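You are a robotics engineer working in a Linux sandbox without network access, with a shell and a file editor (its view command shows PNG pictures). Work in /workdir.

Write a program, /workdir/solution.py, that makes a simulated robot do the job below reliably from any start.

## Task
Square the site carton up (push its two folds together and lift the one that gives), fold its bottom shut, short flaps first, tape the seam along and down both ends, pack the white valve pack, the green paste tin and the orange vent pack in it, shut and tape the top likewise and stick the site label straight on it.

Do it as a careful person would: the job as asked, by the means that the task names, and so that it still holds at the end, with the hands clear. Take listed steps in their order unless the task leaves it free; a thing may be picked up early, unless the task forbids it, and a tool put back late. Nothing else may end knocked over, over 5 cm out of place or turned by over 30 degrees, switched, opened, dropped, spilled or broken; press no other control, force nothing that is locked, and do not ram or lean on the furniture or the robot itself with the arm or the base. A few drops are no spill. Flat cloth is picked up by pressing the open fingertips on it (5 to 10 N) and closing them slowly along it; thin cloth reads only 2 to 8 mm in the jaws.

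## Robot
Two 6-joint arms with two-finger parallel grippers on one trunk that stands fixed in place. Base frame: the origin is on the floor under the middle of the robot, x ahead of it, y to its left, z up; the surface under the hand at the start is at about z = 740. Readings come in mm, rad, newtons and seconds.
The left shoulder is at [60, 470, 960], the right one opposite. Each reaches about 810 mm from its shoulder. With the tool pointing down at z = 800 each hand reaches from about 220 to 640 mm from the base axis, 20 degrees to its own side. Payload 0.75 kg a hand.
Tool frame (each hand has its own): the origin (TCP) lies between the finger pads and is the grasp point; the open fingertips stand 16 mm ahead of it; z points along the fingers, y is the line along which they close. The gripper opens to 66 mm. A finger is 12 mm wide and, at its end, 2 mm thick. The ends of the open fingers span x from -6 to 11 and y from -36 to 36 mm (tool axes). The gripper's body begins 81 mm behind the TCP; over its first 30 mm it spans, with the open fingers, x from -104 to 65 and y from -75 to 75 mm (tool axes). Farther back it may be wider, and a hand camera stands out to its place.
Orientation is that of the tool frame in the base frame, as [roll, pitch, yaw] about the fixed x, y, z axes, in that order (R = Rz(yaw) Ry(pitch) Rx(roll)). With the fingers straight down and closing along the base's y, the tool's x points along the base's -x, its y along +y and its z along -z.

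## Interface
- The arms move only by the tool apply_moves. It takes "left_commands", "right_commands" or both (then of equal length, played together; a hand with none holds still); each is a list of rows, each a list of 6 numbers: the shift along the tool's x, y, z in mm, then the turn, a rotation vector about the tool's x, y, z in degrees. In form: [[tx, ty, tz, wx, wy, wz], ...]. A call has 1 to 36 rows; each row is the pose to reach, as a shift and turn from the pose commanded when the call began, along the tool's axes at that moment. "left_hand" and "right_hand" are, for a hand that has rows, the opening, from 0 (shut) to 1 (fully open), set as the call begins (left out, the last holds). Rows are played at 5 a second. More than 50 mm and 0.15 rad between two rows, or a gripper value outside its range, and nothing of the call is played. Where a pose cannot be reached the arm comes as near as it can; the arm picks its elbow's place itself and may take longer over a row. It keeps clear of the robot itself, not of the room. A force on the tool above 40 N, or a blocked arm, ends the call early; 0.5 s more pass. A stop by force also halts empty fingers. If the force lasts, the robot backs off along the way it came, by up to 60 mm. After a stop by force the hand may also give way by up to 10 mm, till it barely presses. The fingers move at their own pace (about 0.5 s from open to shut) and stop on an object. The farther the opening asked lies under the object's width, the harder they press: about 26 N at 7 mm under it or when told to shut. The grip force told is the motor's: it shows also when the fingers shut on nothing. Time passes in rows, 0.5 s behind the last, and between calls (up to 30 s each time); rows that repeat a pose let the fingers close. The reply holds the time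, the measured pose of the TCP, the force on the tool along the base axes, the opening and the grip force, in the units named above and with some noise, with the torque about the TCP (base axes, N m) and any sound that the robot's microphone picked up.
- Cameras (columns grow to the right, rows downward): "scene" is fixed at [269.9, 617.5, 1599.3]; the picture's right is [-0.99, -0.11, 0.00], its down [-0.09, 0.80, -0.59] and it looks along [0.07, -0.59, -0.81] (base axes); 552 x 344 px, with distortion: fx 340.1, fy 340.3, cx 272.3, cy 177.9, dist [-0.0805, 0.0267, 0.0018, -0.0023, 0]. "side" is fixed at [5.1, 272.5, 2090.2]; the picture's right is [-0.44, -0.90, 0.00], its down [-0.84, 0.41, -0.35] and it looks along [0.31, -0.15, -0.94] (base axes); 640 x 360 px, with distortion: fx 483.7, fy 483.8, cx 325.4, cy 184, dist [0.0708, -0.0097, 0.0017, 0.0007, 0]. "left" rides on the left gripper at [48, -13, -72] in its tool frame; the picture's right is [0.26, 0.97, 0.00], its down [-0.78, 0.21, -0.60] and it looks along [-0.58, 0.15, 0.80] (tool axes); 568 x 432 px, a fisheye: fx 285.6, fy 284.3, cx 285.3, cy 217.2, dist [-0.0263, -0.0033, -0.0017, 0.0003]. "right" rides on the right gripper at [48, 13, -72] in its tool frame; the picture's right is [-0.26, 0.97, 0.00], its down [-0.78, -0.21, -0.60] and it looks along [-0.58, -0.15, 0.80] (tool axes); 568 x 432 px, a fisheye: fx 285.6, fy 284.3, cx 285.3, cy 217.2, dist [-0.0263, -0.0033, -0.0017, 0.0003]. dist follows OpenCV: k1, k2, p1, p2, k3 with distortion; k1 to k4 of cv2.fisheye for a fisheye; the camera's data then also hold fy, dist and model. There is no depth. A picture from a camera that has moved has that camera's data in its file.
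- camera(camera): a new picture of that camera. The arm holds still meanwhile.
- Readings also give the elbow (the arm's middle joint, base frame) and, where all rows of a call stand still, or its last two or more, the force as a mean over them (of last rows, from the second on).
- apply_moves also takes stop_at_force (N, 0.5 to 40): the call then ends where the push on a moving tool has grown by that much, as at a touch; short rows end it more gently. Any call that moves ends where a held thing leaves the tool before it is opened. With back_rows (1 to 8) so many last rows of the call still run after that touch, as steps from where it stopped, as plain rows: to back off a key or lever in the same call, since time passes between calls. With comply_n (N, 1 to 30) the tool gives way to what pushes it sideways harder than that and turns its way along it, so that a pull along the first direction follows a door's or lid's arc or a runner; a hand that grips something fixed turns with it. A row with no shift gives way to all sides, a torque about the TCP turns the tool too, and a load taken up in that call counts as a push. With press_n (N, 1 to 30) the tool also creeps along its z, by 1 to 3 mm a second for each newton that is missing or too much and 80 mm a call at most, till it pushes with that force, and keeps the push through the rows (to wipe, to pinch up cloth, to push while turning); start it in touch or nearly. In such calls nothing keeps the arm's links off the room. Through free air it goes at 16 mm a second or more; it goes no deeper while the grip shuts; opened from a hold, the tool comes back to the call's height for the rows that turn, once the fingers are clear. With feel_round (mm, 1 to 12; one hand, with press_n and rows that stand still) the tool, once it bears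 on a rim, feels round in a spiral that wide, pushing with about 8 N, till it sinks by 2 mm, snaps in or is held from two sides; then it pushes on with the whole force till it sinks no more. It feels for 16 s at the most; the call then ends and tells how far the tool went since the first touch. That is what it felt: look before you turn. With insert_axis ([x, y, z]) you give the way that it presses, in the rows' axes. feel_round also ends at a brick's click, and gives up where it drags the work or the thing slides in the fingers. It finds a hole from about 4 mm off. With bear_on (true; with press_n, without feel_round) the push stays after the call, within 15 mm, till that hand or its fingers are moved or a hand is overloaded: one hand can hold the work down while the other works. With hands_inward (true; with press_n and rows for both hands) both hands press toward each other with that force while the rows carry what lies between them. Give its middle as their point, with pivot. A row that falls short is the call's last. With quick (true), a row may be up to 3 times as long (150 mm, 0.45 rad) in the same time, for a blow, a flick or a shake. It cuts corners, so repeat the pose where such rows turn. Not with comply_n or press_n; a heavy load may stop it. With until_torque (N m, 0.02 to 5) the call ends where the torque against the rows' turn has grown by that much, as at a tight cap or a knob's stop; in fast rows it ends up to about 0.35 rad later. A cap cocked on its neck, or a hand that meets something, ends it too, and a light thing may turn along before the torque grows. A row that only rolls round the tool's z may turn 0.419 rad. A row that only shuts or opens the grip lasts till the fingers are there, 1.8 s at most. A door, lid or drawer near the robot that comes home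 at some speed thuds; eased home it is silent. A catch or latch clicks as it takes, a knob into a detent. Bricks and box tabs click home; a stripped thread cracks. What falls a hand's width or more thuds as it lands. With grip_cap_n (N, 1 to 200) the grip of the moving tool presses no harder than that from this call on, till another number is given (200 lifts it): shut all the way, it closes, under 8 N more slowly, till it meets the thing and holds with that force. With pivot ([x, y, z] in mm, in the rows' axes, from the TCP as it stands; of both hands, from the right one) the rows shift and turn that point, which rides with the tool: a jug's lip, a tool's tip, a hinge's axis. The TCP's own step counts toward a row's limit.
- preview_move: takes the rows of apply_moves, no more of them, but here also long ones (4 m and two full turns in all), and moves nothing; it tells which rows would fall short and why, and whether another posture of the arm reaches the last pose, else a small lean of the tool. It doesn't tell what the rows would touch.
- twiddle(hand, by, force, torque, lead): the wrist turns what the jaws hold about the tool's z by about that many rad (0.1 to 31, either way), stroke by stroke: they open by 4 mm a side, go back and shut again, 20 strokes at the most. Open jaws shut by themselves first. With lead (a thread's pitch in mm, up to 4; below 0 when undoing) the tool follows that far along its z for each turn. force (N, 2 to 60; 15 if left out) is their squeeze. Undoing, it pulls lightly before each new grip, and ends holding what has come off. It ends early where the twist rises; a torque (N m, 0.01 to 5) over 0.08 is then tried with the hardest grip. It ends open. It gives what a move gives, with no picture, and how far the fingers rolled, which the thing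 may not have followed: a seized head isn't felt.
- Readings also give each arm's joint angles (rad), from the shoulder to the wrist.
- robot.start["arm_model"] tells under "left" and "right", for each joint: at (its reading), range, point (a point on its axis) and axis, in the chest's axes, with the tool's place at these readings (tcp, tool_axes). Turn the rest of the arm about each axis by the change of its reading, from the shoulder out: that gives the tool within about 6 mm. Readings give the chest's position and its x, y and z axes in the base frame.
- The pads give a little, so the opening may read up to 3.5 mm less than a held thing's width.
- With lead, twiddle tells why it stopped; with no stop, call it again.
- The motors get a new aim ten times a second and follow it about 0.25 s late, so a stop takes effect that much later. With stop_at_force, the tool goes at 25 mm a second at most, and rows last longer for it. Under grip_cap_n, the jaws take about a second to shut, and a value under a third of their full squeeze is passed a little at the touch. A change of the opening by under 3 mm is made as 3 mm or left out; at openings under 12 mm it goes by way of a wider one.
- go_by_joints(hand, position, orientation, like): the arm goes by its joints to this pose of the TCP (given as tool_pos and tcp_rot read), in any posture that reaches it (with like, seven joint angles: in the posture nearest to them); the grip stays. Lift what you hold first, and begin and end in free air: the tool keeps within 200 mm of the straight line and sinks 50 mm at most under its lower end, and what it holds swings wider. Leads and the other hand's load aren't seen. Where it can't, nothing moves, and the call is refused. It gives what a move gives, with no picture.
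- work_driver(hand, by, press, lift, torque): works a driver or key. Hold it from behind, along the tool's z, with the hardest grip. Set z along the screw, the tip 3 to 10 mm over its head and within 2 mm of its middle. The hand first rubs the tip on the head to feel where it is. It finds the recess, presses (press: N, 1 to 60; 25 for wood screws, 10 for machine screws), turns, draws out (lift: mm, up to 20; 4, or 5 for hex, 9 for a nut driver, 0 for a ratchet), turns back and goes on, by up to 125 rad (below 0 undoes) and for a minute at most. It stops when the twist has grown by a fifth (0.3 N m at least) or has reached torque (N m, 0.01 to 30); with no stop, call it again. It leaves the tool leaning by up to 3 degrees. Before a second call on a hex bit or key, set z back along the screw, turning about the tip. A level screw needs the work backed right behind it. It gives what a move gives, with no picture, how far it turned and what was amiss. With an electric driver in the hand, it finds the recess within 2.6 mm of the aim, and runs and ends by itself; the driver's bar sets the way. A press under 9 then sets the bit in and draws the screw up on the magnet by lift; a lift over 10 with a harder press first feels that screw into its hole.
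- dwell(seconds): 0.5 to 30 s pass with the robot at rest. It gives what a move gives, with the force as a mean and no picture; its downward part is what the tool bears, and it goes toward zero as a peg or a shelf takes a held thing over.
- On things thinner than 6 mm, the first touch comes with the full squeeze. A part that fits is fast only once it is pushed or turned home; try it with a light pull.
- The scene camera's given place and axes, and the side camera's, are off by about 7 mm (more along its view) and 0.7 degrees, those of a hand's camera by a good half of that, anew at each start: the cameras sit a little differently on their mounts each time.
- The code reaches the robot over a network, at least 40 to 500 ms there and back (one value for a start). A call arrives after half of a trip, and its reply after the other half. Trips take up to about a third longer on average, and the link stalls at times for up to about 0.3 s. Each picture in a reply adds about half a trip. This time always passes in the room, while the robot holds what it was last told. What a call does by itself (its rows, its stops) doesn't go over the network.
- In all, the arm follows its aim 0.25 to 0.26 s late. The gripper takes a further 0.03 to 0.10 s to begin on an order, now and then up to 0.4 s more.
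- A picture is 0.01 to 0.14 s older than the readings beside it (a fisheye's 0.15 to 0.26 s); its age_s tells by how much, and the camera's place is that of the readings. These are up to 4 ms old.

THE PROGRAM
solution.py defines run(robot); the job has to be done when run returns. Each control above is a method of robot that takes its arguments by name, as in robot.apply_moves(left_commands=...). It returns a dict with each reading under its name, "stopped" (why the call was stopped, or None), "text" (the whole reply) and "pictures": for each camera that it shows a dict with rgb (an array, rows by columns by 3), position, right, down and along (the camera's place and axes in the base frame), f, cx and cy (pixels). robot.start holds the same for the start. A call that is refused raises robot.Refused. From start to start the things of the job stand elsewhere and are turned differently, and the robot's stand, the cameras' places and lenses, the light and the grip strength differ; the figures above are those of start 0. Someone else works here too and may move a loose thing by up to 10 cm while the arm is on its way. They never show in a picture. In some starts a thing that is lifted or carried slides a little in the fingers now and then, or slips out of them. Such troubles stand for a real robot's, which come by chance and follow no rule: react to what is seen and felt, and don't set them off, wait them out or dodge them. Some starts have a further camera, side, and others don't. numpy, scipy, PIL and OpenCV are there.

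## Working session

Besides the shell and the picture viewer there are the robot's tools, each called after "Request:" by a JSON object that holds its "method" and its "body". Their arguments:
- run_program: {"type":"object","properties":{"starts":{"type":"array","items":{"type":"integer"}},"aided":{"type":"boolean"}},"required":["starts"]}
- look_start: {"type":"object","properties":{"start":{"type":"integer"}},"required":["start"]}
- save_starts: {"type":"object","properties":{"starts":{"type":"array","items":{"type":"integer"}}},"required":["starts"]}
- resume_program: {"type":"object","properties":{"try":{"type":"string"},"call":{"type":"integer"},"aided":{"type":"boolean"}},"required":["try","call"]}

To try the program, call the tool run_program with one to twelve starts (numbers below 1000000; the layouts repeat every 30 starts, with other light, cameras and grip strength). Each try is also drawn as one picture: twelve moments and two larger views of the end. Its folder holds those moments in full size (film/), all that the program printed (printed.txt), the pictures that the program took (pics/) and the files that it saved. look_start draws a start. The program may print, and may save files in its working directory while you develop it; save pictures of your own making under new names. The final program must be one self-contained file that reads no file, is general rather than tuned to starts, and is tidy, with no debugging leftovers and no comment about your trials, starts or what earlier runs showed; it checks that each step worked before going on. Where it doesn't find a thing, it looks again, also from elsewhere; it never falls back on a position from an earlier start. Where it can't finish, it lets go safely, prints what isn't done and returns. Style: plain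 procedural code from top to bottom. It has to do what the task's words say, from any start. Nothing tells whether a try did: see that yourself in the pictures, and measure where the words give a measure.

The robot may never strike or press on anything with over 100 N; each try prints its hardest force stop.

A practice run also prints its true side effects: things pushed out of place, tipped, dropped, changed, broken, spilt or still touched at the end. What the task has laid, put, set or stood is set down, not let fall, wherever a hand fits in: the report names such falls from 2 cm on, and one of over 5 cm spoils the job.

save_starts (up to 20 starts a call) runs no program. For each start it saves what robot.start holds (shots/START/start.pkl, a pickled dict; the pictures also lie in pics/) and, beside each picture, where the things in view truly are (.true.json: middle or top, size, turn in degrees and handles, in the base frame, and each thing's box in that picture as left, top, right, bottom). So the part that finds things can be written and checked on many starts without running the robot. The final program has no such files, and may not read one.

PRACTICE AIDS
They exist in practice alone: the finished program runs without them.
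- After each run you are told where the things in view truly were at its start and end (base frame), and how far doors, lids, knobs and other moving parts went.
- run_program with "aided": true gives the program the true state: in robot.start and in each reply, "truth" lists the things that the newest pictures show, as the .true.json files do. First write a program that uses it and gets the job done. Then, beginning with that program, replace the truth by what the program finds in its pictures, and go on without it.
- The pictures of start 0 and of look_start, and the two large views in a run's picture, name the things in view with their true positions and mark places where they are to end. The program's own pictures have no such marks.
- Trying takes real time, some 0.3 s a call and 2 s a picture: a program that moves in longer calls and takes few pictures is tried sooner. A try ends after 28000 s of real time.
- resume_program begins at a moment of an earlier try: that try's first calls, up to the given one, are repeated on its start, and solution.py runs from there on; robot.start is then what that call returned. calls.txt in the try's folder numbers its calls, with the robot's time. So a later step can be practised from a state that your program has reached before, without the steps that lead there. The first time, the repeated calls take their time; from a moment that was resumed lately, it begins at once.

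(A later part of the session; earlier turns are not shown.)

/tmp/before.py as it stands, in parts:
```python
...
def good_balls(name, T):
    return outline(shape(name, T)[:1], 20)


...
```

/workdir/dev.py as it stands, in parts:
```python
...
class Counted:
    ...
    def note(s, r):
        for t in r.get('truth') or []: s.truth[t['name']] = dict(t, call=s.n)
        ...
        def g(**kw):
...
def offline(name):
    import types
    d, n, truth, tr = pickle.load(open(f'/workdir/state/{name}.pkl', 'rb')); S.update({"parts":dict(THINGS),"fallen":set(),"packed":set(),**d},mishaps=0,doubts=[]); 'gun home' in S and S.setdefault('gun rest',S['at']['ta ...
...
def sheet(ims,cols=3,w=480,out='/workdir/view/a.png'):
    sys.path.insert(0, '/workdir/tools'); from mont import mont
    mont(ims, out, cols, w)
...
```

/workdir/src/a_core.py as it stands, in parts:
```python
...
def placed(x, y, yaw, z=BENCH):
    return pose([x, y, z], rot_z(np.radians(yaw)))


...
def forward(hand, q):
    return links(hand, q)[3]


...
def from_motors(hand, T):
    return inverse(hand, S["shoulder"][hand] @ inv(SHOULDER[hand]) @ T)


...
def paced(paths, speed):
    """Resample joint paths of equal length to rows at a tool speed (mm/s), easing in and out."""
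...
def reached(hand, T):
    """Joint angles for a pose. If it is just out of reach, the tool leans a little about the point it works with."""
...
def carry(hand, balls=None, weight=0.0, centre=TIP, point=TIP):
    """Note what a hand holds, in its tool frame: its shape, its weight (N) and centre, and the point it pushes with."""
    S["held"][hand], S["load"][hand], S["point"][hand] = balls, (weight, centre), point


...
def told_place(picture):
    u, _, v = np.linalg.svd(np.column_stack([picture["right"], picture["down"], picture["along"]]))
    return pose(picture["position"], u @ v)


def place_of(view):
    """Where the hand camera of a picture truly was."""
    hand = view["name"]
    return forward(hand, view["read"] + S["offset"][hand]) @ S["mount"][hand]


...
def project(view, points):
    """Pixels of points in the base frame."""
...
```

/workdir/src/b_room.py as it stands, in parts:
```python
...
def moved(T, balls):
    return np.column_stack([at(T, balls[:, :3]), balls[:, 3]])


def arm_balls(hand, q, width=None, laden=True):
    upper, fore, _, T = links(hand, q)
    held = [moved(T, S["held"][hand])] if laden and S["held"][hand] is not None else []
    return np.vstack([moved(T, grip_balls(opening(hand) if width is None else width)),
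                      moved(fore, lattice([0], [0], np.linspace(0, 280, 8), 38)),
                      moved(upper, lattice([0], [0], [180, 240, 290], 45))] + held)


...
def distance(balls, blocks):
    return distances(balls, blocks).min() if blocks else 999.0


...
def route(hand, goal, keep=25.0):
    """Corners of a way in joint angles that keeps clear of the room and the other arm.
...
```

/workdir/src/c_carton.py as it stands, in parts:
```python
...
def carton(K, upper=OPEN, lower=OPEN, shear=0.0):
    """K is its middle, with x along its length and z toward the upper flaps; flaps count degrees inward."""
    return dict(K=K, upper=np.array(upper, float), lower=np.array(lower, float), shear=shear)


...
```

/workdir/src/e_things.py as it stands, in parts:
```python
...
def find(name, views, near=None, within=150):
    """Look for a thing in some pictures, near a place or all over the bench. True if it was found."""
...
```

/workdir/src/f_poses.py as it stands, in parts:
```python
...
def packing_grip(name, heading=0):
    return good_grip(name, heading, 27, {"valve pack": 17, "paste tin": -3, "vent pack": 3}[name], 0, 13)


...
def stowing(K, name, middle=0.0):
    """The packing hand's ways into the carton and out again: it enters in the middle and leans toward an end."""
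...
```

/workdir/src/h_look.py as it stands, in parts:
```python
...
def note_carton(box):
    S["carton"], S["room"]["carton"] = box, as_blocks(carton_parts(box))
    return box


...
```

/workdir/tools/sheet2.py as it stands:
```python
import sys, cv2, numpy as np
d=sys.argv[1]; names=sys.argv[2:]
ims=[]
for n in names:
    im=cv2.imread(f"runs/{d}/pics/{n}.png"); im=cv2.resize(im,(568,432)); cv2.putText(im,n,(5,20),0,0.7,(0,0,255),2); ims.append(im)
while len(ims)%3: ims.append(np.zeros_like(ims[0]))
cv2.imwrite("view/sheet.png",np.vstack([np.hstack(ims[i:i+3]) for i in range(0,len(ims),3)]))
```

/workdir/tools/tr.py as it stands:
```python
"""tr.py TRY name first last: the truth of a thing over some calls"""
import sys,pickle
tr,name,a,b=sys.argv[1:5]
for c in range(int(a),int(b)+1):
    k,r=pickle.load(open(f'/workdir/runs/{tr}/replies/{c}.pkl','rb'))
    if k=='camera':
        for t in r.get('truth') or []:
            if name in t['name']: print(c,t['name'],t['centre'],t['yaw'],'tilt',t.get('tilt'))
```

```bash
cd /workdir; cat > tools/rebuilt.py <<'EOF'
"""state of a built-file run, from its survey pictures"""
import sys,os,types; sys.path.insert(0,'/workdir')
import dev; from dev import *
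def pic(d,n,width=64.5):
    hand=n.split('_')[1]; v=json.load(open(f'/workdir/runs/{d}/pics/{n}.json')); v['rgb']=cv2.imread(f'/workdir/runs/{d}/pics/{n}.png')[...,::-1].copy(); v['name']=hand
    v['read']=from_motors(hand,told_place(v)@inv(S['told_mount'][hand])); v['place']=place_of(v)
    v['arms']=arm_balls(hand,v['read']+S['offset'][hand],width,False); return v
EOF
cat > tools/variants.py <<'EOF'
import sys; sys.path.insert(0,'/workdir/tools')
from rebuilt import *
import copy
def manners(name,views,near,within):
    out=[]; keep=copy.deepcopy({k:v for k,v in S.items() if k!='robot'}); f=dev.fit; g=dev.spot
    for parts in [THINGS[name],*TIPPED[name]]:
        S.update(copy.deepcopy(keep)); S['parts'][name]=parts; S['fallen']=set(); sh=[]; sc=[]
        def fit2(*a,**k): r=f(*a,**k); sh.append(r[1]); return r
        def spot2(*a,**k): r=g(*a,**k); sc.extend(x[0] for x in r); return r
        dev.fit,dev.spot=fit2,spot2; find(name,views,near,within); dev.fit,dev.spot=f,g
        k=np.argmax(np.add(sh,sc)); out.append((sc[k],sh[k]))
    S.update(keep); tot=[a+b for a,b in out]
    print(f'{name:11s}',len(views),' | '.join('%.2f %.2f'%o for o in out),'  lead of upright %.2f'%(tot[0]-max(tot[1:])),'  share lead %.2f'%(out[0][1]-max(o[1] for o in out[1:])))
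if sys.argv[1]=='119':
    offline('s119_7'); d='099_start119'; S['room'].pop('carton')
    for a,b in (('457_left','461_right'),('510_left','514_right'),('533_left','537_right'),('556_left','560_right'),('579_left','583_right')):
        manners('valve pack',[pic(d,a),pic(d,b)],placed(360,80,0),150)
else:
    for p in sorted(glob.glob('/workdir/data/finds_*.pkl'))[int(sys.argv[1])::2]:
        print(p[20:])
        for name,views,near,within,st in pickle.load(open(p,'rb')):
            S.update(st); manners(name,views,near,within)
EOF
python3 tools/variants.py 119; (OMP_NUM_THREADS=1 python3 tools/variants.py 0 > /tmp/a.txt &  OMP_NUM_THREADS=1 python3 tools/variants.py 1 > /tmp/b.txt; wait); cat /tmp/a.txt /tmp/b.txt | sort | cut -c1-120
```

```text
valve pack  2 0.64 0.79 | 0.46 0.43   lead of upright 0.54   share lead 0.37
valve pack  2 0.79 0.35 | 0.80 0.71   lead of upright -0.37   share lead -0.37
valve pack  2 0.76 0.30 | 0.80 0.78   lead of upright -0.51   share lead -0.48
valve pack  2 0.76 0.35 | 0.80 0.73   lead of upright -0.42   share lead -0.38
valve pack  2 0.76 0.32 | 0.80 0.71   lead of upright -0.43   share lead -0.40
096_start62.pkl
096_start63.pkl
096_start65.pkl
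096_start66.pkl
096_start68.pkl
096_start72.pkl
096_start76.pkl
096_start77.pkl
096_start82.pkl
100_start117.pkl
100_start119.pkl
100_start91.pkl
paste tin   1 0.84 0.76 | 0.85 0.20   lead of upright 0.55   share lead 0.56
paste tin   2 0.71 0.72 | 0.61 0.36   lead of upright 0.46   share lead 0.36
paste tin   2 0.73 0.81 | 0.64 0.32   lead of upright 0.58   share lead 0.49
paste tin   2 0.73 0.94 | 0.65 0.36   lead of upright 0.66   share lead 0.57
paste tin   2 0.75 0.68 | 0.63 0.28   lead of upright 0.52   share lead 0.40
paste tin   2 0.75 0.77 | 0.62 0.28   lead of upright 0.62   share lead 0.49
paste tin   2 0.75 0.79 | 0.62 0.26   lead of upright 0.67   share lead 0.53
paste tin   2 0.75 0.79 | 0.67 0.26   lead of upright 0.62   share lead 0.53
paste tin   2 0.75 0.81 | 0.63 0.32   lead of upright 0.61   share lead 0.49
paste tin   2 0.75 0.81 | 0.64 0.28   lead of upright 0.65   share lead 0.53
paste tin   2 0.75 0.89 | 0.64 0.32   lead of upright 0.69   share lead 0.57
paste tin   2 0.76 0.74 | 0.63 0.30   lead of upright 0.58   share lead 0.45
paste tin   2 0.76 0.74 | 0.64 0.28   lead of upright 0.59   share lead 0.47
paste tin   2 0.76 0.77 | 0.67 0.30   lead of upright 0.55   share lead 0.47
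paste tin   2 0.76 0.79 | 0.64 0.30   lead of upright 0.61   share lead 0.49
paste tin   2 0.76 0.79 | 0.65 0.30   lead of upright 0.60   share lead 0.49
paste tin   2 0.76 0.94 | 0.67 0.43   lead of upright 0.61   share lead 0.51
paste tin   2 0.77 0.72 | 0.62 0.26   lead of upright 0.62   share lead 0.47
paste tin   2 0.77 0.77 | 0.64 0.28   lead of upright 0.63   share lead 0.49
paste tin   2 0.77 0.79 | 0.64 0.32   lead of upright 0.59   share lead 0.47
paste tin   2 0.77 0.79 | 0.65 0.30   lead of upright 0.62   share lead 0.49
paste tin   2 0.77 0.81 | 0.65 0.23   lead of upright 0.70   share lead 0.57
paste tin   2 0.77 0.85 | 0.65 0.28   lead of upright 0.70   share lead 0.57
paste tin   2 0.79 0.93 | 0.74 0.45   lead of upright 0.53   share lead 0.48
paste tin   2 0.82 0.72 | 0.76 0.28   lead of upright 0.51   share lead 0.45
paste tin   2 0.83 0.71 | 0.73 0.23   lead of upright 0.58   share lead 0.48
valve pack  2 0.52 0.92 | 0.44 0.62   lead of upright 0.39   share lead 0.30
valve pack  2 0.54 0.73 | 0.43 0.60   lead of upright 0.24   share lead 0.13
valve pack  2 0.56 0.87 | 0.46 0.56   lead of upright 0.40   share lead 0.31
valve pack  2 0.58 0.90 | 0.42 0.54   lead of upright 0.53   share lead 0.37
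valve pack  2 0.59 0.81 | 0.45 0.48   lead of upright 0.47   share lead 0.33
valve pack  2 0.59 0.87 | 0.41 0.71   lead of upright 0.33   share lead 0.15
valve pack  2 0.59 0.89 | 0.46 0.51   lead of upright 0.51   share lead 0.38
valve pack  2 0.59 0.90 | 0.43 0.41   lead of upright 0.65   share lead 0.49
valve pack  2 0.59 0.94 | 0.47 0.62   lead of upright 0.43   share lead 0.32
valve pack  2 0.60 0.83 | 0.45 0.63   lead of upright 0.34   share lead 0.19
valve pack  2 0.60 0.89 | 0.45 0.63   lead of upright 0.41   share lead 0.25
valve pack  2 0.60 0.92 | 0.47 0.60   lead of upright 0.45   share lead 0.32
valve pack  2 0.61 0.84 | 0.46 0.59   lead of upright 0.40   share lead 0.25
valve pack  2 0.61 0.84 | 0.50 0.37   lead of upright 0.58   share lead 0.47
valve pack  2 0.63 0.73 | 0.50 0.62   lead of upright 0.23   share lead 0.11
valve pack  2 0.63 0.79 | 0.44 0.48   lead of upright 0.51   share lead 0.32
valve pack  2 0.63 0.89 | 0.52 0.49   lead of upright 0.51   share lead 0.40
valve pack  2 0.63 0.90 | 0.51 0.49   lead of upright 0.53   share lead 0.41
valve pack  2 0.63 0.92 | 0.51 0.46   lead of upright 0.58   share lead 0.46
valve pack  2 0.63 0.94 | 0.44 0.60   lead of upright 0.52   share lead 0.33
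valve pack  2 0.64 0.81 | 0.47 0.44   lead of upright 0.54   share lead 0.37
valve pack  2 0.66 0.87 | 0.56 0.38   lead of upright 0.60   share lead 0.49
valve pack  2 0.67 0.79 | 0.51 0.43   lead of upright 0.52   share lead 0.37
valve pack  2 0.68 0.86 | 0.56 0.44   lead of upright 0.53   share lead 0.41
valve pack  2 0.68 0.92 | 0.55 0.63   lead of upright 0.42   share lead 0.29
valve pack  2 0.71 0.94 | 0.60 0.57   lead of upright 0.48   share lead 0.37
valve pack  2 0.74 0.87 | 0.61 0.63   lead of upright 0.36   share lead 0.24
valve pack  2 0.75 0.78 | 0.62 0.48   lead of upright 0.44   share lead 0.30
valve pack  2 0.78 0.95 | 0.63 0.60   lead of upright 0.50   share lead 0.35
valve pack  2 0.79 0.94 | 0.64 0.44   lead of upright 0.64   share lead 0.49
valve pack  2 0.79 0.95 | 0.64 0.60   lead of upright 0.50   share lead 0.35
valve pack  2 0.81 0.90 | 0.65 0.46   lead of upright 0.61   share lead 0.44
vent pack   2 0.28 0.57 | 0.42 0.24 | 0.39 0.18   lead of upright 0.20   share lead 0.33
vent pack   2 0.28 0.66 | 0.42 0.16 | 0.20 0.39   lead of upright 0.35   share lead 0.27
vent pack   2 0.28 0.68 | 0.39 0.39 | 0.50 0.19   lead of upright 0.18   share lead 0.29
vent pack   2 0.29 0.65 | 0.41 0.24 | 0.40 0.17   lead of upright 0.29   share lead 0.41
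vent pack   2 0.29 0.66 | 0.42 0.24 | 0.39 0.20   lead of upright 0.30   share lead 0.43
vent pack   2 0.29 0.68 | 0.41 0.25 | 0.37 0.16   lead of upright 0.30   share lead 0.42
vent pack   2 0.31 0.63 | 0.37 0.43 | 0.45 0.10   lead of upright 0.14   share lead 0.20
vent pack   2 0.31 0.78 | 0.32 0.55 | 0.35 0.15   lead of upright 0.23   share lead 0.23
vent pack   2 0.32 0.57 | 0.47 0.47 | 0.27 0.43   lead of upright -0.06   share lead 0.10
vent pack   2 0.32 0.69 | 0.36 0.16 | 0.25 0.39   lead of upright 0.37   share lead 0.30
vent pack   2 0.33 0.57 | 0.38 0.43 | 0.38 0.16   lead of upright 0.09   share lead 0.14
vent pack   2 0.33 0.72 | 0.39 0.49 | 0.42 0.27   lead of upright 0.17   share lead 0.23
vent pack   2 0.33 0.73 | 0.39 0.16 | 0.23 0.35   lead of upright 0.48   share lead 0.38
vent pack   2 0.33 0.77 | 0.38 0.49 | 0.35 0.29   lead of upright 0.22   share lead 0.28
vent pack   2 0.33 0.78 | 0.46 0.66 | 0.52 0.31   lead of upright -0.00   share lead 0.12
vent pack   2 0.35 0.66 | 0.37 0.35 | 0.33 0.14   lead of upright 0.29   share lead 0.31
vent pack   2 0.35 0.77 | 0.36 0.10 | 0.28 0.16   lead of upright 0.67   share lead 0.61
vent pack   2 0.36 0.72 | 0.29 0.59 | 0.44 0.16   lead of upright 0.21   share lead 0.13
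vent pack   2 0.36 0.75 | 0.26 0.24 | 0.33 0.18   lead of upright 0.61   share lead 0.52
vent pack   2 0.36 0.77 | 0.37 0.47 | 0.24 0.45   lead of upright 0.28   share lead 0.30
vent pack   2 0.38 0.72 | 0.40 0.16 | 0.21 0.35   lead of upright 0.53   share lead 0.36
vent pack   2 0.38 0.74 | 0.45 0.18 | 0.43 0.18   lead of upright 0.49   share lead 0.56
vent pack   2 0.39 0.62 | 0.37 0.14 | 0.23 0.35   lead of upright 0.42   share lead 0.26
vent pack   2 0.41 0.71 | 0.28 0.45 | 0.36 0.16   lead of upright 0.39   share lead 0.26
vent pack   2 0.41 0.75 | 0.34 0.43 | 0.30 0.35   lead of upright 0.39   share lead 0.32
vent pack   2 0.44 0.78 | 0.42 0.45 | 0.30 0.41   lead of upright 0.35   share lead 0.33
vent pack   2 0.44 0.80 | 0.44 0.22 | 0.36 0.14   lead of upright 0.59   share lead 0.58
vent pack   2 0.45 0.83 | 0.35 0.57 | 0.35 0.14   lead of upright 0.36   share lead 0.26
vent pack   2 0.48 0.83 | 0.32 0.57 | 0.29 0.31   lead of upright 0.42   share lead 0.26
```

```bash
cd /workdir; ls runs/103_start119/pics | grep png | tr '\n' ' '; python3 tools/sheet2.py 103_start119 $(ls runs/103_start119/pics | grep png | sed 's/.png//' | sed -n '1p;4p;6p')
```

```text
472_right.png 475_right.png 478_right.png 481_right.png 484_right.png 487_right.png 490_right.png 493_right.png 
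```

View /workdir/view/sheet.png

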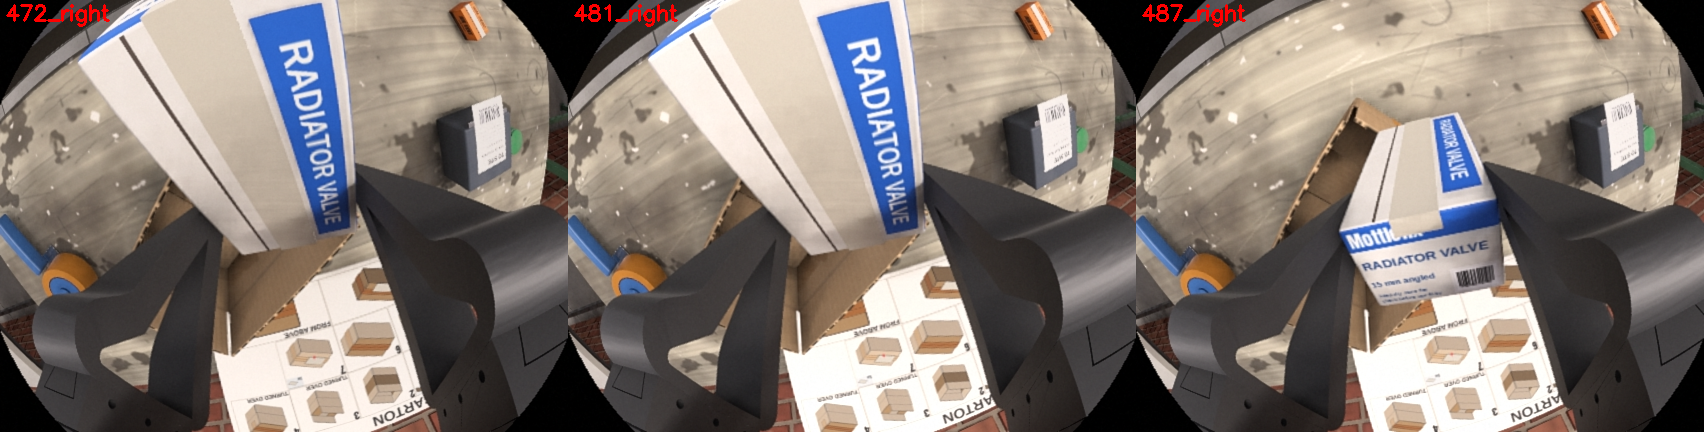

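```bash
cd /workdir
cat > tools/calls.py <<'EOF'
import glob,os,sys
d='/workdir/runs/'+sys.argv[1]; a,b=map(int,sys.argv[2:4])
pics=sorted((os.path.basename(p)[:-4] for p in glob.glob(d+'/pics/*.png') if not os.path.basename(p).startswith('000')),key=lambda n:int(n.split('_')[0]))
k=0
for l in (l.split() for l in open(d+'/calls.txt')):
    s=f'{l[0]} {l[1]} {l[3][:2]}'
    if l[-1]=='camera': s+=' '+pics[k]; k+=1
    if a<=int(l[0])<=b: print(s,end=' | ')
EOF
cat runs/099_start117/printed.txt; python3 - <<'EOF'
L=[l.split() for l in open('/workdir/runs/099_start117/calls.txt')]
for a,b in zip(L,L[1:]):
    if a[-1]=='dwell' and b[-1]!='camera': print(a)
EOF
cat runs/098_start112/printed.txt; python3 - <<'EOF'
L=[l.split() for l in open('/workdir/runs/098_start112/calls.txt')]
for a,b in zip(L,L[1:]):
    if a[-1]=='dwell' and b[-1]!='camera': print(a)
EOF
```

```text
Tape: 227 mm along the seam, and down the ends 50 mm and 50 mm
Mishap: stopped in row 4 (right hand): the force on the tool passed its limit at 40 N (the readings are from after the stop); the commanded pose is now the measured one
Tape: 227 mm along the seam, and down the ends 50 mm and 50 mm
Label: 0.3 degrees askew
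The carton is packed, taped and labelled.
['423', '928.4', 's', 'dwell']
Tape: 227 mm along the seam, and down the ends 50 mm and 50 mm
Mishap: something is in the right hand's way
Tape: 227 mm along the seam, and down the ends 50 mm and 50 mm
Label: 0.3 degrees askew
The carton is packed, taped and labelled.
['559', '1276.8', 's', 'dwell']
```

```bash
cd /workdir; python3 tools/calls.py 099_start117 385 450; echo; echo; python3 tools/calls.py 098_start112 540 580
```

```text
385 854.7 ap | 386 856.6 ap | 387 857.9 dw | 388 858.1 ca 437_right | 389 862.1 ap | 390 863.3 dw | 391 863.5 ca 440_left | 392 867.4 ap | 393 868.6 dw | 394 868.9 ca 443_right | 395 871.8 ap | 396 873.1 dw | 397 873.3 ca 446_left | 398 876.0 ap | 399 879.5 ap | 400 881.5 ap | 401 886.4 ap | 402 889.0 ap | 403 892.3 ap | 404 894.0 ap | 405 895.0 ap | 406 896.5 ap | 407 898.7 ap | 408 899.6 ap | 409 902.7 ap | 410 903.9 dw | 411 904.1 ca 461_left | 412 908.6 ap | 413 909.8 dw | 414 910.1 ca 464_right | 415 912.0 ap | 416 913.8 ap | 417 915.0 dw | 418 915.2 ca 468_right | 419 917.9 ap | 420 921.4 ap | 421 923.2 ap | 422 926.2 ap | 423 928.4 dw | 424 929.8 ap | 425 933.7 ap | 426 936.3 ap | 427 938.0 ap | 428 939.9 ap | 429 941.6 ap | 430 943.5 ap | 431 945.7 ap | 432 946.6 ap | 433 949.6 ap | 434 955.0 ap | 435 959.6 ap | 436 960.8 dw | 437 961.0 ca 488_left | 438 963.5 ap | 439 964.7 dw | 440 965.0 ca 491_right | 441 968.5 ap | 442 969.8 dw | 443 970.0 ca 494_left | 444 973.5 ap | 445 974.7 dw | 446 974.9 ca 497_right | 447 976.7 ap | 448 978.4 ap | 449 979.6 dw | 450 979.9 ca 501_right | 

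540 1241.4 ap | 541 1243.3 ap | 542 1246.3 ap | 543 1248.2 ap | 544 1249.7 ap | 545 1251.3 ap | 546 1253.5 ap | 547 1254.8 ap | 548 1258.6 ap | 549 1260.0 dw | 550 1260.3 ca 609_left | 551 1264.7 ap | 552 1266.0 dw | 553 1266.3 ca 612_right | 554 1269.0 ap | 555 1270.3 dw | 556 1270.6 ca 615_right | 557 1273.4 ap | 558 1274.4 ap | 559 1276.8 dw | 560 1278.2 ap | 561 1282.2 ap | 562 1283.8 ap | 563 1287.9 ap | 564 1290.9 ap | 565 1296.0 ap | 566 1300.7 ap | 567 1302.0 dw | 568 1302.4 ca 628_left | 569 1304.8 ap | 570 1306.1 dw | 571 1306.4 ca 631_right | 572 1310.0 ap | 573 1311.3 dw | 574 1311.7 ca 634_left | 575 1315.1 ap | 576 1316.4 dw | 577 1316.7 ca 637_right | 578 1320.9 ap | 579 1322.2 dw | 580 1322.5 ca 640_left | 
```

```bash
cd /workdir; python3 tools/sheet2.py 099_start117 461_left 468_right 494_left; cp view/sheet.png /tmp/s1.png; python3 tools/sheet2.py 098_start112 609_left 615_right 634_left; python3 -c "
import cv2,numpy as np
cv2.imwrite('/workdir/view/sheet.png',np.vstack([cv2.imread('/tmp/s1.png'),cv2.imread('/workdir/view/sheet.png')]))"
```

```text
(no output)
```

View /workdir/view/sheet.png

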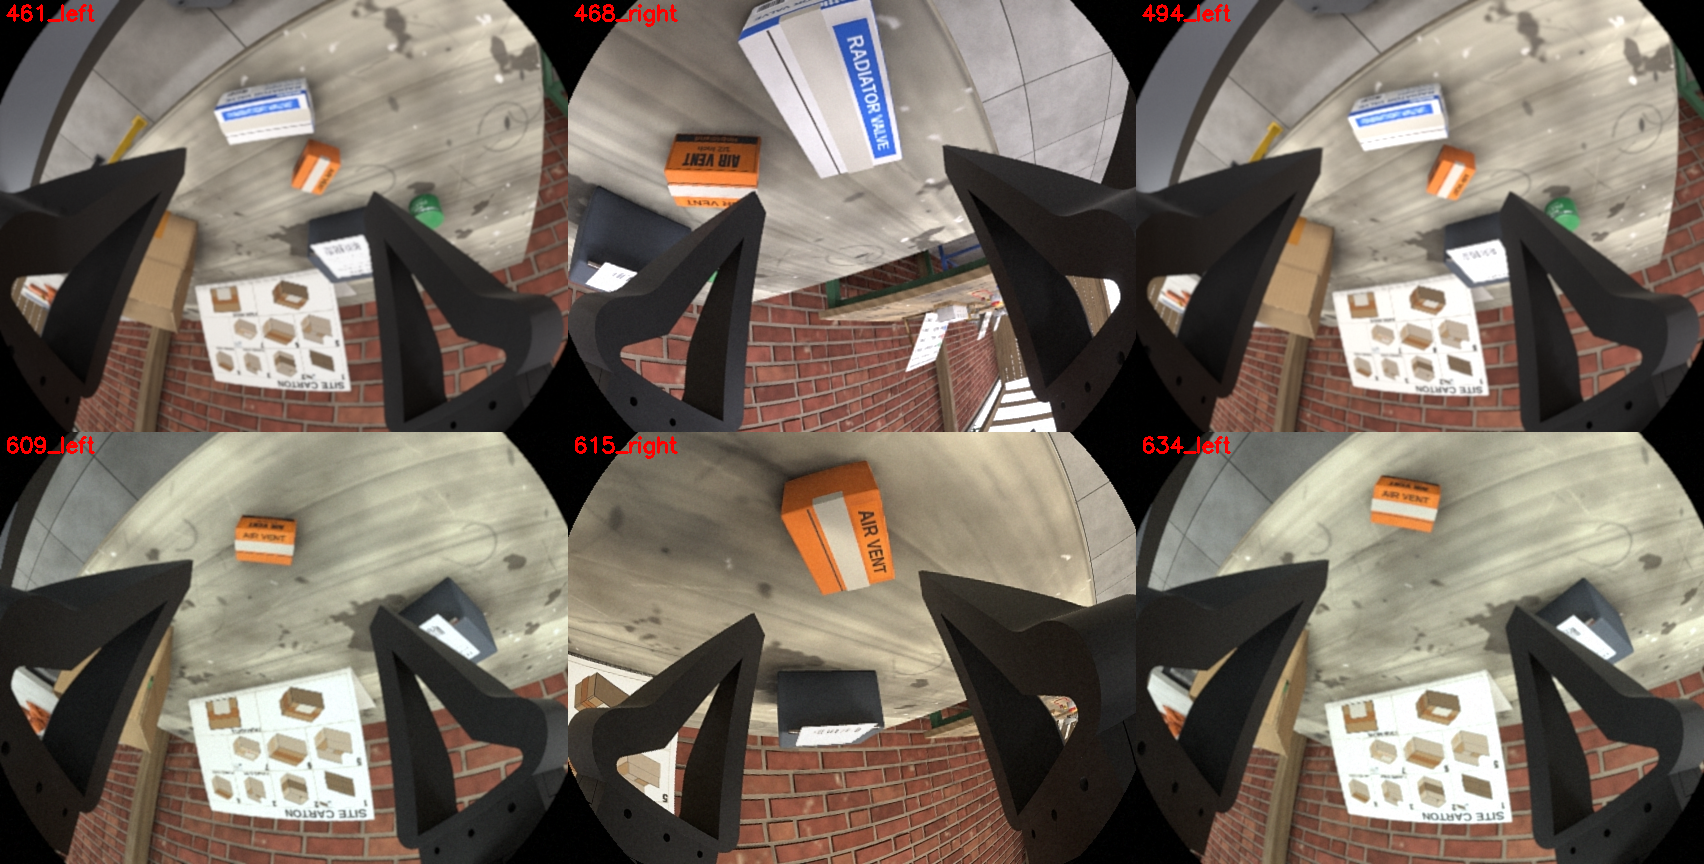

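```bash
cd /workdir; python3 tools/tr.py 100_start117 vent 47 80; sed -n 1,14p runs/100_start117/log.txt | cut -c1-200; sed -n 55,68p runs/100_start117/trace.txt; cat > solution.py <<'EOF'
def run(robot):
    print(robot.start["text"])
    for c in ("right","scene"):
        r=robot.camera(camera=c)
        for t in r.get("truth") or []:
            if "valve" in t["name"] or "vent" in t["name"]: print(c,t)
EOF
```

```text
48 orange vent pack [448.0, 97.0, 756.0] -103.0 tilt 0
51 orange vent pack [448.0, 97.0, 756.0] -103.0 tilt 0
54 orange vent pack [448.0, 97.0, 756.0] -103.0 tilt 0
58 orange vent pack [448.0, 97.0, 756.0] -103.0 tilt 0
62 orange vent pack [448.0, 97.0, 756.0] -103.0 tilt 0
65 orange vent pack [386.0, 86.0, 756.0] -101.0 tilt 0
75 orange vent pack [386.0, 86.0, 756.0] -101.0 tilt 0
78 orange vent pack [386.0, 86.0, 756.0] -101.0 tilt 0
   0 == 0 look the bench over t=0
  45 CHECKPOINT s117_1 100_start117 45
  45 == 1 make room t=93
  51 prepare_squaring flat carton True [ 502. -205.] -60 err [-0.4  1.3] -0.8
  58 make_room vent pack True [451.  96.] 76 err [-0.2 -0.6] 0.7
  62 take_good vent pack True [450.  96.] 77 err [ 0.3 -1. ] 0.4
  64 Mishap: the vent pack was not caught squarely
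  64    AT take_good:48 < move_good:98 < make_room:153 < prepare_squaring:49 < attempt:86
  78 prepare_squaring flat carton True [ 502. -205.] -60 err [-0.3  1.1] -0.9
  85 make_room vent pack True [389.  84.] 79 err [-0.3 -0.2] -0.3
  89 take_good vent pack True [389.  85.] 79 err [ 0. -1.] 0.2
 101 take_gun tape gun True [ 556. -573.] 6 err [ 1.  -0.6] -0.2
 104 take_gun tape gun True [ 556. -573.] 7 err [ 0.9 -0.3] -0.6
 115 held gun True off grip [-2.9 -0.1 -0.  -0.5 -7.2 -0.7] roller err [-0.9 -3.6  3. ]
55 apply_ travel:169  L13 [ 348.  538. 1096.] F[ 2.  0. -4.] w66.0 
56 apply_ travel:169  R11 [400.  -1. 970.] F[ -7. -10.  -2.] w66.0 
57 dwell first_sight:18  
58 camera first_sight:18 right 
59 apply_ travel:169  R18 [ 350. -530. 1095.] F[ 7. -2.  1.] w66.0 
60 apply_ travel:169  L17 [449.  99. 834.] F[-5.  5.  1.] w59.2 
61 dwell still_there:57  
62 camera still_there:57 left 
63 apply_ take_good:45  L9 [451. 102. 771.] F[-1.  2.  4.] w58.8 
64 apply_ take_good:47  L8 [449. 104. 767.] F[-7.  6.  4.] w0.0 
65 camera attempt:91 scene 
66 dwell let_go:42  
67 apply_ let_go:54  L3 [449. 104. 767.] F[-8.  6.  2.] w24.1 
68 apply_ withdraw:185  L16 [451. 102. 896.] F[ 2. -3. -5.] w24.1 
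```

Request:
{"method": "resume_program", "body": {"try": "099_start117", "call": 422, "aided": true}}

```text
start 117: the program ran to its end; ended at 927 s after 2 calls; force stops 1, the hardest at 40 N; side effects: site valve is still touched; picture: runs/104_start117/film.png
truly, at the start (base frame, mm): site carton middle [462.0, -136.0, 742.0], turned -61.0 degrees; white valve pack middle [450.0, 245.0, 759.0], turned 143.0 degrees; site carton inside top [423.0, -157.0, 818.0], turned -61.0 degrees; green paste tin middle [616.0, 226.0, 758.0], turned -71.0 degrees; orange vent pack middle [448.0, 97.0, 756.0], turned -103.0 degrees; site label middle [595.0, 98.0, 815.0], turned -97.0 degrees; site carton left bottom flap middle [371.0, -146.0, 748.0], turned to 0.0 degrees (shut 90.0, open 0.0); site carton front bottom flap middle [385.0, -178.0, 742.0], turned to 0.0 degrees (shut 90.0, open 0.0); site carton left wall middle [446.0, -105.0, 748.0], turned to 2.0 degrees (shut 90.0, open 0.0); site carton left top flap middle [520.0, -64.0, 748.0], turned to 0.0 degrees (shut 90.0, open 0.0); site carton back bottom flap middle [457.0, -310.0, 751.0], turned to 0.0 degrees (shut 90.0, open 0.0); site carton front top flap middle [540.0, -93.0, 742.0], turned to 0.0 degrees (shut 90.0, open 0.0); site carton back wall middle [535.0, -267.0, 751.0], turned to 178.0 degrees (shut 90.0, open 0.0); site carton back top flap middle [612.0, -224.0, 751.0], turned to 0.0 degrees (shut 90.0, open 0.0)
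truly, at the end (base frame, mm): site carton middle [537.0, -226.0, 792.0], turned -54.0 degrees; white valve pack middle [361.0, 114.0, 790.0], turned 67.0 degrees; green paste tin middle [616.0, 226.0, 758.0], turned -71.0 degrees; orange vent pack middle [455.0, 120.0, 756.0], turned -53.0 degrees; site label middle [595.0, 98.0, 815.0], turned -97.0 degrees; label feeder middle [621.0, 95.0, 777.0], turned -97.0 degrees; site carton left wall middle [408.0, -180.0, 792.0], turned to 91.0 degrees (shut 90.0, open 0.0); site carton left top flap middle [408.0, -180.0, 877.0], turned to -0.0 degrees (shut 90.0, open 0.0); site carton left bottom flap middle [430.0, -211.0, 746.0], turned to 89.9 degrees (shut 90.0, open 0.0); site carton front top flap middle [537.0, -226.0, 881.0], turned to 1.3 degrees (shut 90.0, open 0.0); site carton front bottom flap middle [507.0, -248.0, 742.0], turned to 90.2 degrees (shut 90.0, open 0.0); site carton back bottom flap middle [443.0, -292.0, 742.0], turned to 90.2 degrees (shut 90.0, open 0.0); site carton back wall middle [412.0, -314.0, 792.0], turned to 89.0 degrees (shut 90.0, open 0.0)
truly, parts that move: site carton left bottom flap turns from 90 (shut) to 0 (open) degrees: 0 at the start, -0.6 to 139.4 on the way, 89.9 at the end; site carton front bottom flap turns from 90 (shut) to 0 (open) degrees: 0 at the start, -7.7 to 90.3 on the way, 90.2 at the end; site carton left wall turns from 90 (shut) to 0 (open) degrees: 2 at the start, 2 to 134.2 on the way, 91 at the end; site carton left top flap turns from 90 (shut) to 0 (open) degrees: 0 at the start, 0 to 0 on the way, -0 at the end; site carton back bottom flap turns from 90 (shut) to 0 (open) degrees: 0 at the start, -0.3 to 90.3 on the way, 90.2 at the end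; site carton front top flap turns from 90 (shut) to 0 (open) degrees: 0 at the start, 0 to 4.4 on the way, 1.3 at the end; site carton back wall turns from 90 (shut) to 0 (open) degrees: 178 at the start, 45.8 to 178 on the way, 89 at the end; site carton back top flap turns from 90 (shut) to 0 (open) degrees: 0 at the start, -1.4 to 8.8 on the way, 0.3 at the end
clock: 926.2
left_tool_pos: [295.5, 207.7, 966.0]
left_tcp_rot: [3.102, 0.309, 2.222]
left_force: [3.1, -2.2, 1.7]
left_moment: [0.08, 0.16, 0.01]
left_grip_width: 65.6
left_finger_force: 0.0
left_joint angles: [0.85, -0.155, 0.0, 2.1, -0.024, 0.887, -0.052]
left_elbow: [68.0, 461.0, 1266.1]
right_tool_pos: [374.4, 128.3, 810.4]
right_tcp_rot: [3.122, 0.455, -1.995]
right_force: [-6.7, -13.4, -1.8]
right_moment: [0.19, -0.06, 0.0]
right_grip_width: 47.6
right_finger_force: 9.2
right_joint angles: [1.072, 1.091, 0.0, 0.667, 0.065, 0.932, -0.106]
right_elbow: [200.9, -212.2, 1046.1]
right joints allow a turn about the tool's z of: [3.142, -2.967]
chest position: [-0.1, 0.1, 960.1]
chest axes: [[1.0, 0.0, 0.0], [0.0, 1.0, 0.0], [0.0, 0.0, 1.0]]
stops so far: 1, the hardest at 40 N
stopped in row 4 (right hand): the force on the tool passed its limit at 40 N (the readings are from after the stop); the commanded pose is now the measured one
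right {'name': 'white valve pack', 'centre': [361.0, 114.0, 790.0], 'size': [95.0, 48.0, 38.0], 'yaw': 67.0, 'tilt': 1, 'foot_top_z': [771.0, 810.0]}
right {'name': 'orange vent pack', 'centre': [455.0, 120.0, 756.0], 'size': [60.0, 42.0, 32.0], 'yaw': -53.0, 'tilt': 0, 'foot_top_z': [740.0, 772.0]}
scene {'name': 'white valve pack', 'centre': [361.0, 114.0, 790.0], 'size': [95.0, 48.0, 38.0], 'yaw': 67.0, 'tilt': 1, 'foot_top_z': [771.0, 810.0]}
scene {'name': 'orange vent pack', 'centre': [455.0, 120.0, 756.0], 'size': [60.0, 42.0, 32.0], 'yaw': -53.0, 'tilt': 0, 'foot_top_z': [740.0, 772.0]}
```

```bash
cd /workdir; python3 - <<'EOF'
import pickle,glob,numpy as np
rows=[]
for d in sorted(glob.glob('runs/096_*')+glob.glob('runs/100_*')+glob.glob('runs/094_*')+glob.glob('runs/092_*')):
    for l in open(d+'/trace.txt'):
        w=l.split()
        if w[1]=='apply_':
            k,r=pickle.load(open(f'{d}/replies/{w[0]}.pkl','rb'))
            for h in('left','right'):
                if any(x[0]==h[0].upper() and x[1:].isdigit() for x in w): rows.append((r[h+'_joint angles'][3],np.linalg.norm(r[h+'_force']),d[5:],w[0],w[2],h))
rows.sort()
for lo,hi in((0,.6),(.6,.7),(.7,.8),(.8,.9),(.9,1),(1,1.2),(1.2,1.5),(1.5,3)):
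    f=[r[1] for r in rows if lo<=r[0]<hi and r[4].split(':')[0] in('travel','take_good','withdraw','pack')]
    if f: print(lo,hi,len(f),'median %.0f max %.0f'%(np.median(f),max(f)))
for r in rows[:25]: print('%.2f %.0f'%r[:2],*r[2:])
print(); 
for r in sorted(rows,key=lambda r:-r[1])[:15]: print('%.2f %.0f'%r[:2],*r[2:])
EOF
```

```text
0 0.6 37 median 14 max 19
0.6 0.7 161 median 11 max 22
0.7 0.8 254 median 12 max 23
0.8 0.9 348 median 13 max 21
0.9 1 341 median 12 max 19
1 1.2 745 median 11 max 17
1.2 1.5 1275 median 8 max 27
1.5 3 4000 median 6 max 21
0.41 14 096_start67 676 withdraw:185 right
0.46 15 096_start67 620 withdraw:185 right
0.47 19 096_start66 370 withdraw:185 left
0.47 18 096_start82 420 withdraw:185 left
0.47 5 092_start1005 408 withdraw:173 right
0.48 17 092_start1005 409 travel:160 right
0.48 5 096_start66 352 travel:169 left
0.49 18 096_start82 401 travel:169 left
0.50 8 096_start72 304 travel:169 left
0.50 15 096_start67 564 withdraw:185 right
0.51 6 092_start47 377 withdraw:173 left
0.51 17 092_start1019 798 trail_gun:227 right
0.52 16 094_start73 70 withdraw:179 left
0.52 13 092_start1019 797 trail_gun:226 right
0.52 6 100_start117 351 withdraw:185 left
0.53 5 096_start82 402 travel:169 left
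0.53 15 092_start47 746 travel:160 left
0.53 16 100_start117 332 travel:169 left
0.53 6 094_start61 347 travel:163 left
0.53 16 092_start1022 689 travel:160 left
0.54 15 100_start117 333 travel:169 left
0.54 15 094_start69 346 travel:163 left
0.54 19 096_start66 351 travel:169 left
0.55 5 094_start78 469 take_good:47 left
0.55 9 094_start78 468 take_good:46 left

2.16 32 092_start1019 800 trail_gun:228 right
2.10 31 100_start91 103 drag_flat:17 right
1.33 27 092_start1005 293 travel:160 left
2.10 25 094_start61 101 drag_flat:17 right
1.12 24 092_start21 476 carry_by_edges:202 left
2.25 24 096_start76 130 drag_flat:17 right
1.15 24 094_start73 155 open_fold:95 right
1.12 24 100_start117 152 open_fold:95 right
1.59 23 096_start65 99 drag_flat:17 right
0.96 23 092_start21 177 open_fold:93 left
1.82 23 096_start66 191 fold_over:122 right
1.70 23 096_start76 173 open_fold:95 right
0.94 23 094_start73 155 open_fold:95 left
0.75 23 094_start73 559 take_good:46 right
1.71 23 096_start82 152 open_fold:79 left
```

```bash
cd /workdir; cat > /tmp/t.py <<'EOF'
import sys; sys.path.insert(0,'/workdir')
import dev; from dev import *
offline('s117_7')
S['aim'][L]=np.array([0.85,-0.155,2.1,-0.024,0.887,-0.052])+S['offset'][L]
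S['aim'][R]=np.array([1.072,1.091,0.667,0.065,0.932,-0.106])+S['offset'][R]
print(np.degrees(S['offset'][L]),np.degrees(S['offset'][R]),S['edge'])
S['reply']['right_grip_width']=47.6; S['reply']['left_grip_width']=65.6
K=placed(476,-272,-54,792); note_carton(carton(K,lower=SHUT)); note('vent pack',placed(457,120,-53)); del S['room']['valve pack']
carry(R,good_balls('valve pack',inv(packing_grip('valve pack'))),1.0)
goal=reached(R,stowing(K,'valve pack')[0][0])
for m in range(4):
    S['mishaps']=m
    w=route(R,goal); print([np.degrees(q).round() for q in w])
    rows=paced({R:np.linspace(w[0],w[1],16)},150)[R]
    for q in [w[0],*rows[:5]]:
        b=arm_balls(R,q); p=arm_balls(L,S['aim'][L]); d=np.linalg.norm(b[:,None,:3]-p[:,:3],axis=2)-b[:,3:]-p[:,3]; i,j=np.unravel_index(d.argmin(),d.shape)
        print('  ',forward(R,q)[:3,3].round(),'apart %.0f'%d.min(),at(inv(forward(R,q)),b[i,:3]).round(),at(inv(forward(L,S['aim'][L])),p[j,:3]).round(),{n:round(distance(b,v)) for n,v in S['room'].items() if distance(b,v)<80})
EOF
python3 /tmp/t.py; python3 tools/sheet2.py 104_start117 $(ls runs/104_start117/pics | grep png | sed 's/.png//')
```

```text
[-0.6 -0.2  0.1  1.9 -0.6  1.3] [-0.1  0.  -0.1 -0.2 -0.3 -0.2] 295.5
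[array([61., 63., 38.,  4., 53., -6.]), array([50., 18., 42.,  5., 58.,  1.]), array([ 24.,   9., 100.,   8.,  45., -17.])]
   [376. 129. 810.] apart 67 [-103.   11. -107.] [-1. 34. 14.] {'bench': 27, 'vent pack': 17}
   [379. 129. 821.] apart 69 [-11.  64. -86.] [ -1. -34.  14.] {'bench': 38, 'vent pack': 17}
   [386. 129. 844.] apart 62 [-11.  64. -86.] [ -1. -34.  14.] {'bench': 59, 'vent pack': 31}
   [394. 128. 872.] apart 62 [-11.  64. -86.] [ -1. -34.  14.] {'vent pack': 58}
   [401. 126. 900.] apart 49 [-103.   11. -125.] [-103.   11. -107.] {}
   [407. 122. 929.] apart 45 [-103.   11. -125.] [-103.   11. -107.] {}
[array([61., 63., 38.,  4., 53., -6.]), array([ 38., -10.,  39.,   4.,  52., -19.]), array([ 24.,   9., 100.,   8.,  45., -17.])]
   [376. 129. 810.] apart 67 [-103.   11. -107.] [-1. 34. 14.] {'bench': 27, 'vent pack': 17}
   [380. 129. 821.] apart 69 [-103.   11. -107.] [-3. 37.  4.] {'bench': 38, 'vent pack': 17}
   [388. 129. 843.] apart 64 [-11.  64. -86.] [ -1. -34.  14.] {'bench': 58, 'vent pack': 30}
   [398. 128. 871.] apart 65 [-11.  64. -86.] [ -1. -34.  14.] {'vent pack': 57}
   [408. 127. 899.] apart 51 [-103.   11. -125.] [-103.   11. -107.] {}
   [417. 123. 927.] apart 47 [-103.   11. -125.] [-103.   11. -107.] {}
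[array([61., 63., 38.,  4., 53., -6.]), array([ 52.,  28.,  42.,  11.,  56., -18.]), array([ 24.,   9., 100.,   8.,  45., -17.])]
   [376. 129. 810.] apart 67 [-103.   11. -107.] [-1. 34. 14.] {'bench': 27, 'vent pack': 17}
   [379. 129. 821.] apart 69 [-103.   11. -107.] [-3. 37.  4.] {'bench': 38, 'vent pack': 18}
   [385. 129. 844.] apart 62 [-11.  64. -86.] [ -1. -34.  14.] {'bench': 59, 'vent pack': 31}
   [392. 129. 872.] apart 62 [-11.  64. -86.] [ -1. -34.  14.] {'vent pack': 58}
   [398. 127. 900.] apart 45 [-103.   11. -125.] [-103.   11. -107.] {}
   [404. 125. 929.] apart 38 [-103.   11. -125.] [-103.   11. -107.] {}
[array([61., 63., 38.,  4., 53., -6.]), array([ 52.,  14.,  74.,  29.,  39., -19.]), array([ 24.,   9., 100.,   8.,  45., -17.])]
   [376. 129. 810.] apart 67 [-103.   11. -107.] [-1. 34. 14.] {'bench': 27, 'vent pack': 17}
   [377. 129. 822.] apart 69 [-11.  64. -86.] [ -1. -34.  14.] {'bench': 38, 'vent pack': 18}
   [380. 128. 844.] apart 62 [-11.  64. -86.] [ -1. -34.  14.] {'bench': 58, 'vent pack': 33}
   [384. 126. 873.] apart 62 [-103.   11. -125.] [-103.   11. -107.] {'vent pack': 59}
   [386. 122. 901.] apart 46 [-103.   11. -125.] [-103.   11. -107.] {}
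   [389. 118. 929.] apart 44 [-103.   11. -125.] [-103.   11. -107.] {}
```

View /workdir/view/sheet.png

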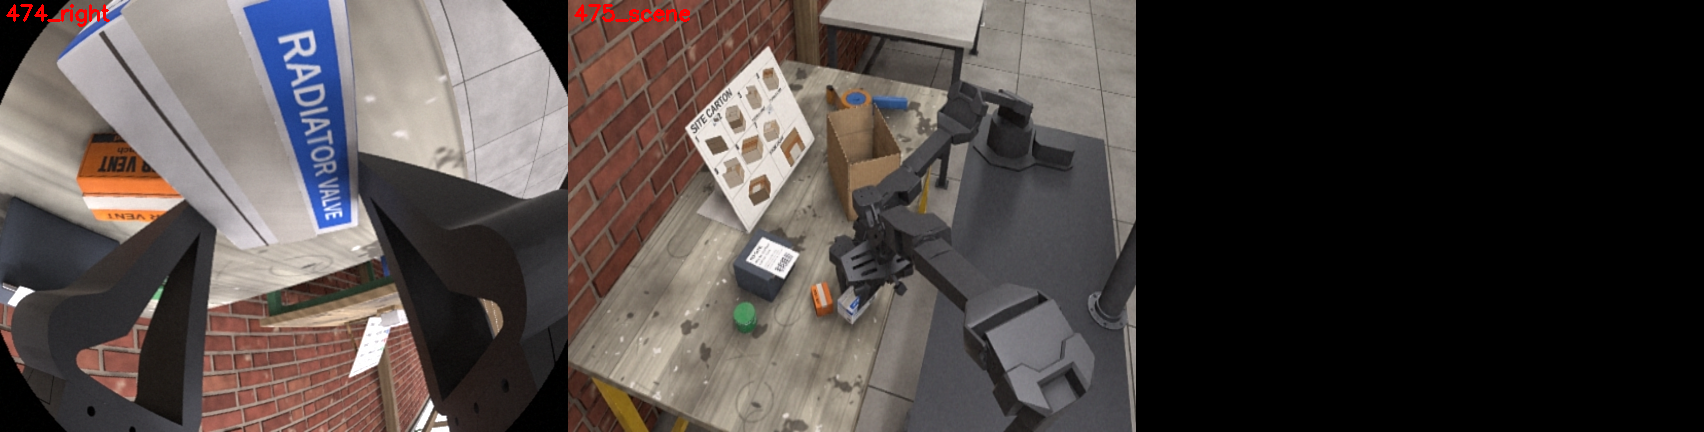

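```bash
cd /workdir; cat > /tmp/t2.py <<'EOF'
import sys; sys.path.insert(0,'/workdir')
import dev; from dev import *
offline('s117_7')
q={L:np.array([0.85,-0.155,2.1,-0.024,0.887,-0.052])+S['offset'][L],R:np.array([1.072,1.091,0.667,0.065,0.932,-0.106])+S['offset'][R]}
v=json.load(open('runs/104_start117/pics/475_scene.json')); v['place']=told_place(v); im=cv2.imread('runs/104_start117/pics/475_scene.png'); v.setdefault('model','')
k=5; a=cv2.resize(np.clip(im*1.6,0,255).astype(np.uint8),None,fx=k,fy=k,interpolation=cv2.INTER_CUBIC); b=a.copy()
for h,c in((L,(0,255,0)),(R,(0,0,255))):
    B=moved(forward(h,q[h]),HAND); P=project(v,at(inv(S['frame']),B[:,:3]))
    for p,x in zip(P,B): cv2.circle(b,tuple((p*k+k/2).astype(int)),int(k*v['f']*x[3]/np.linalg.norm(x[:3]-v['place'][:3,3])),c,1)
s=np.s_[160*k:335*k,240*k:400*k]
cv2.imwrite('view/sheet.png',np.hstack([a[s],b[s]]))
EOF
python3 /tmp/t2.py
```

```text
(no output)
```

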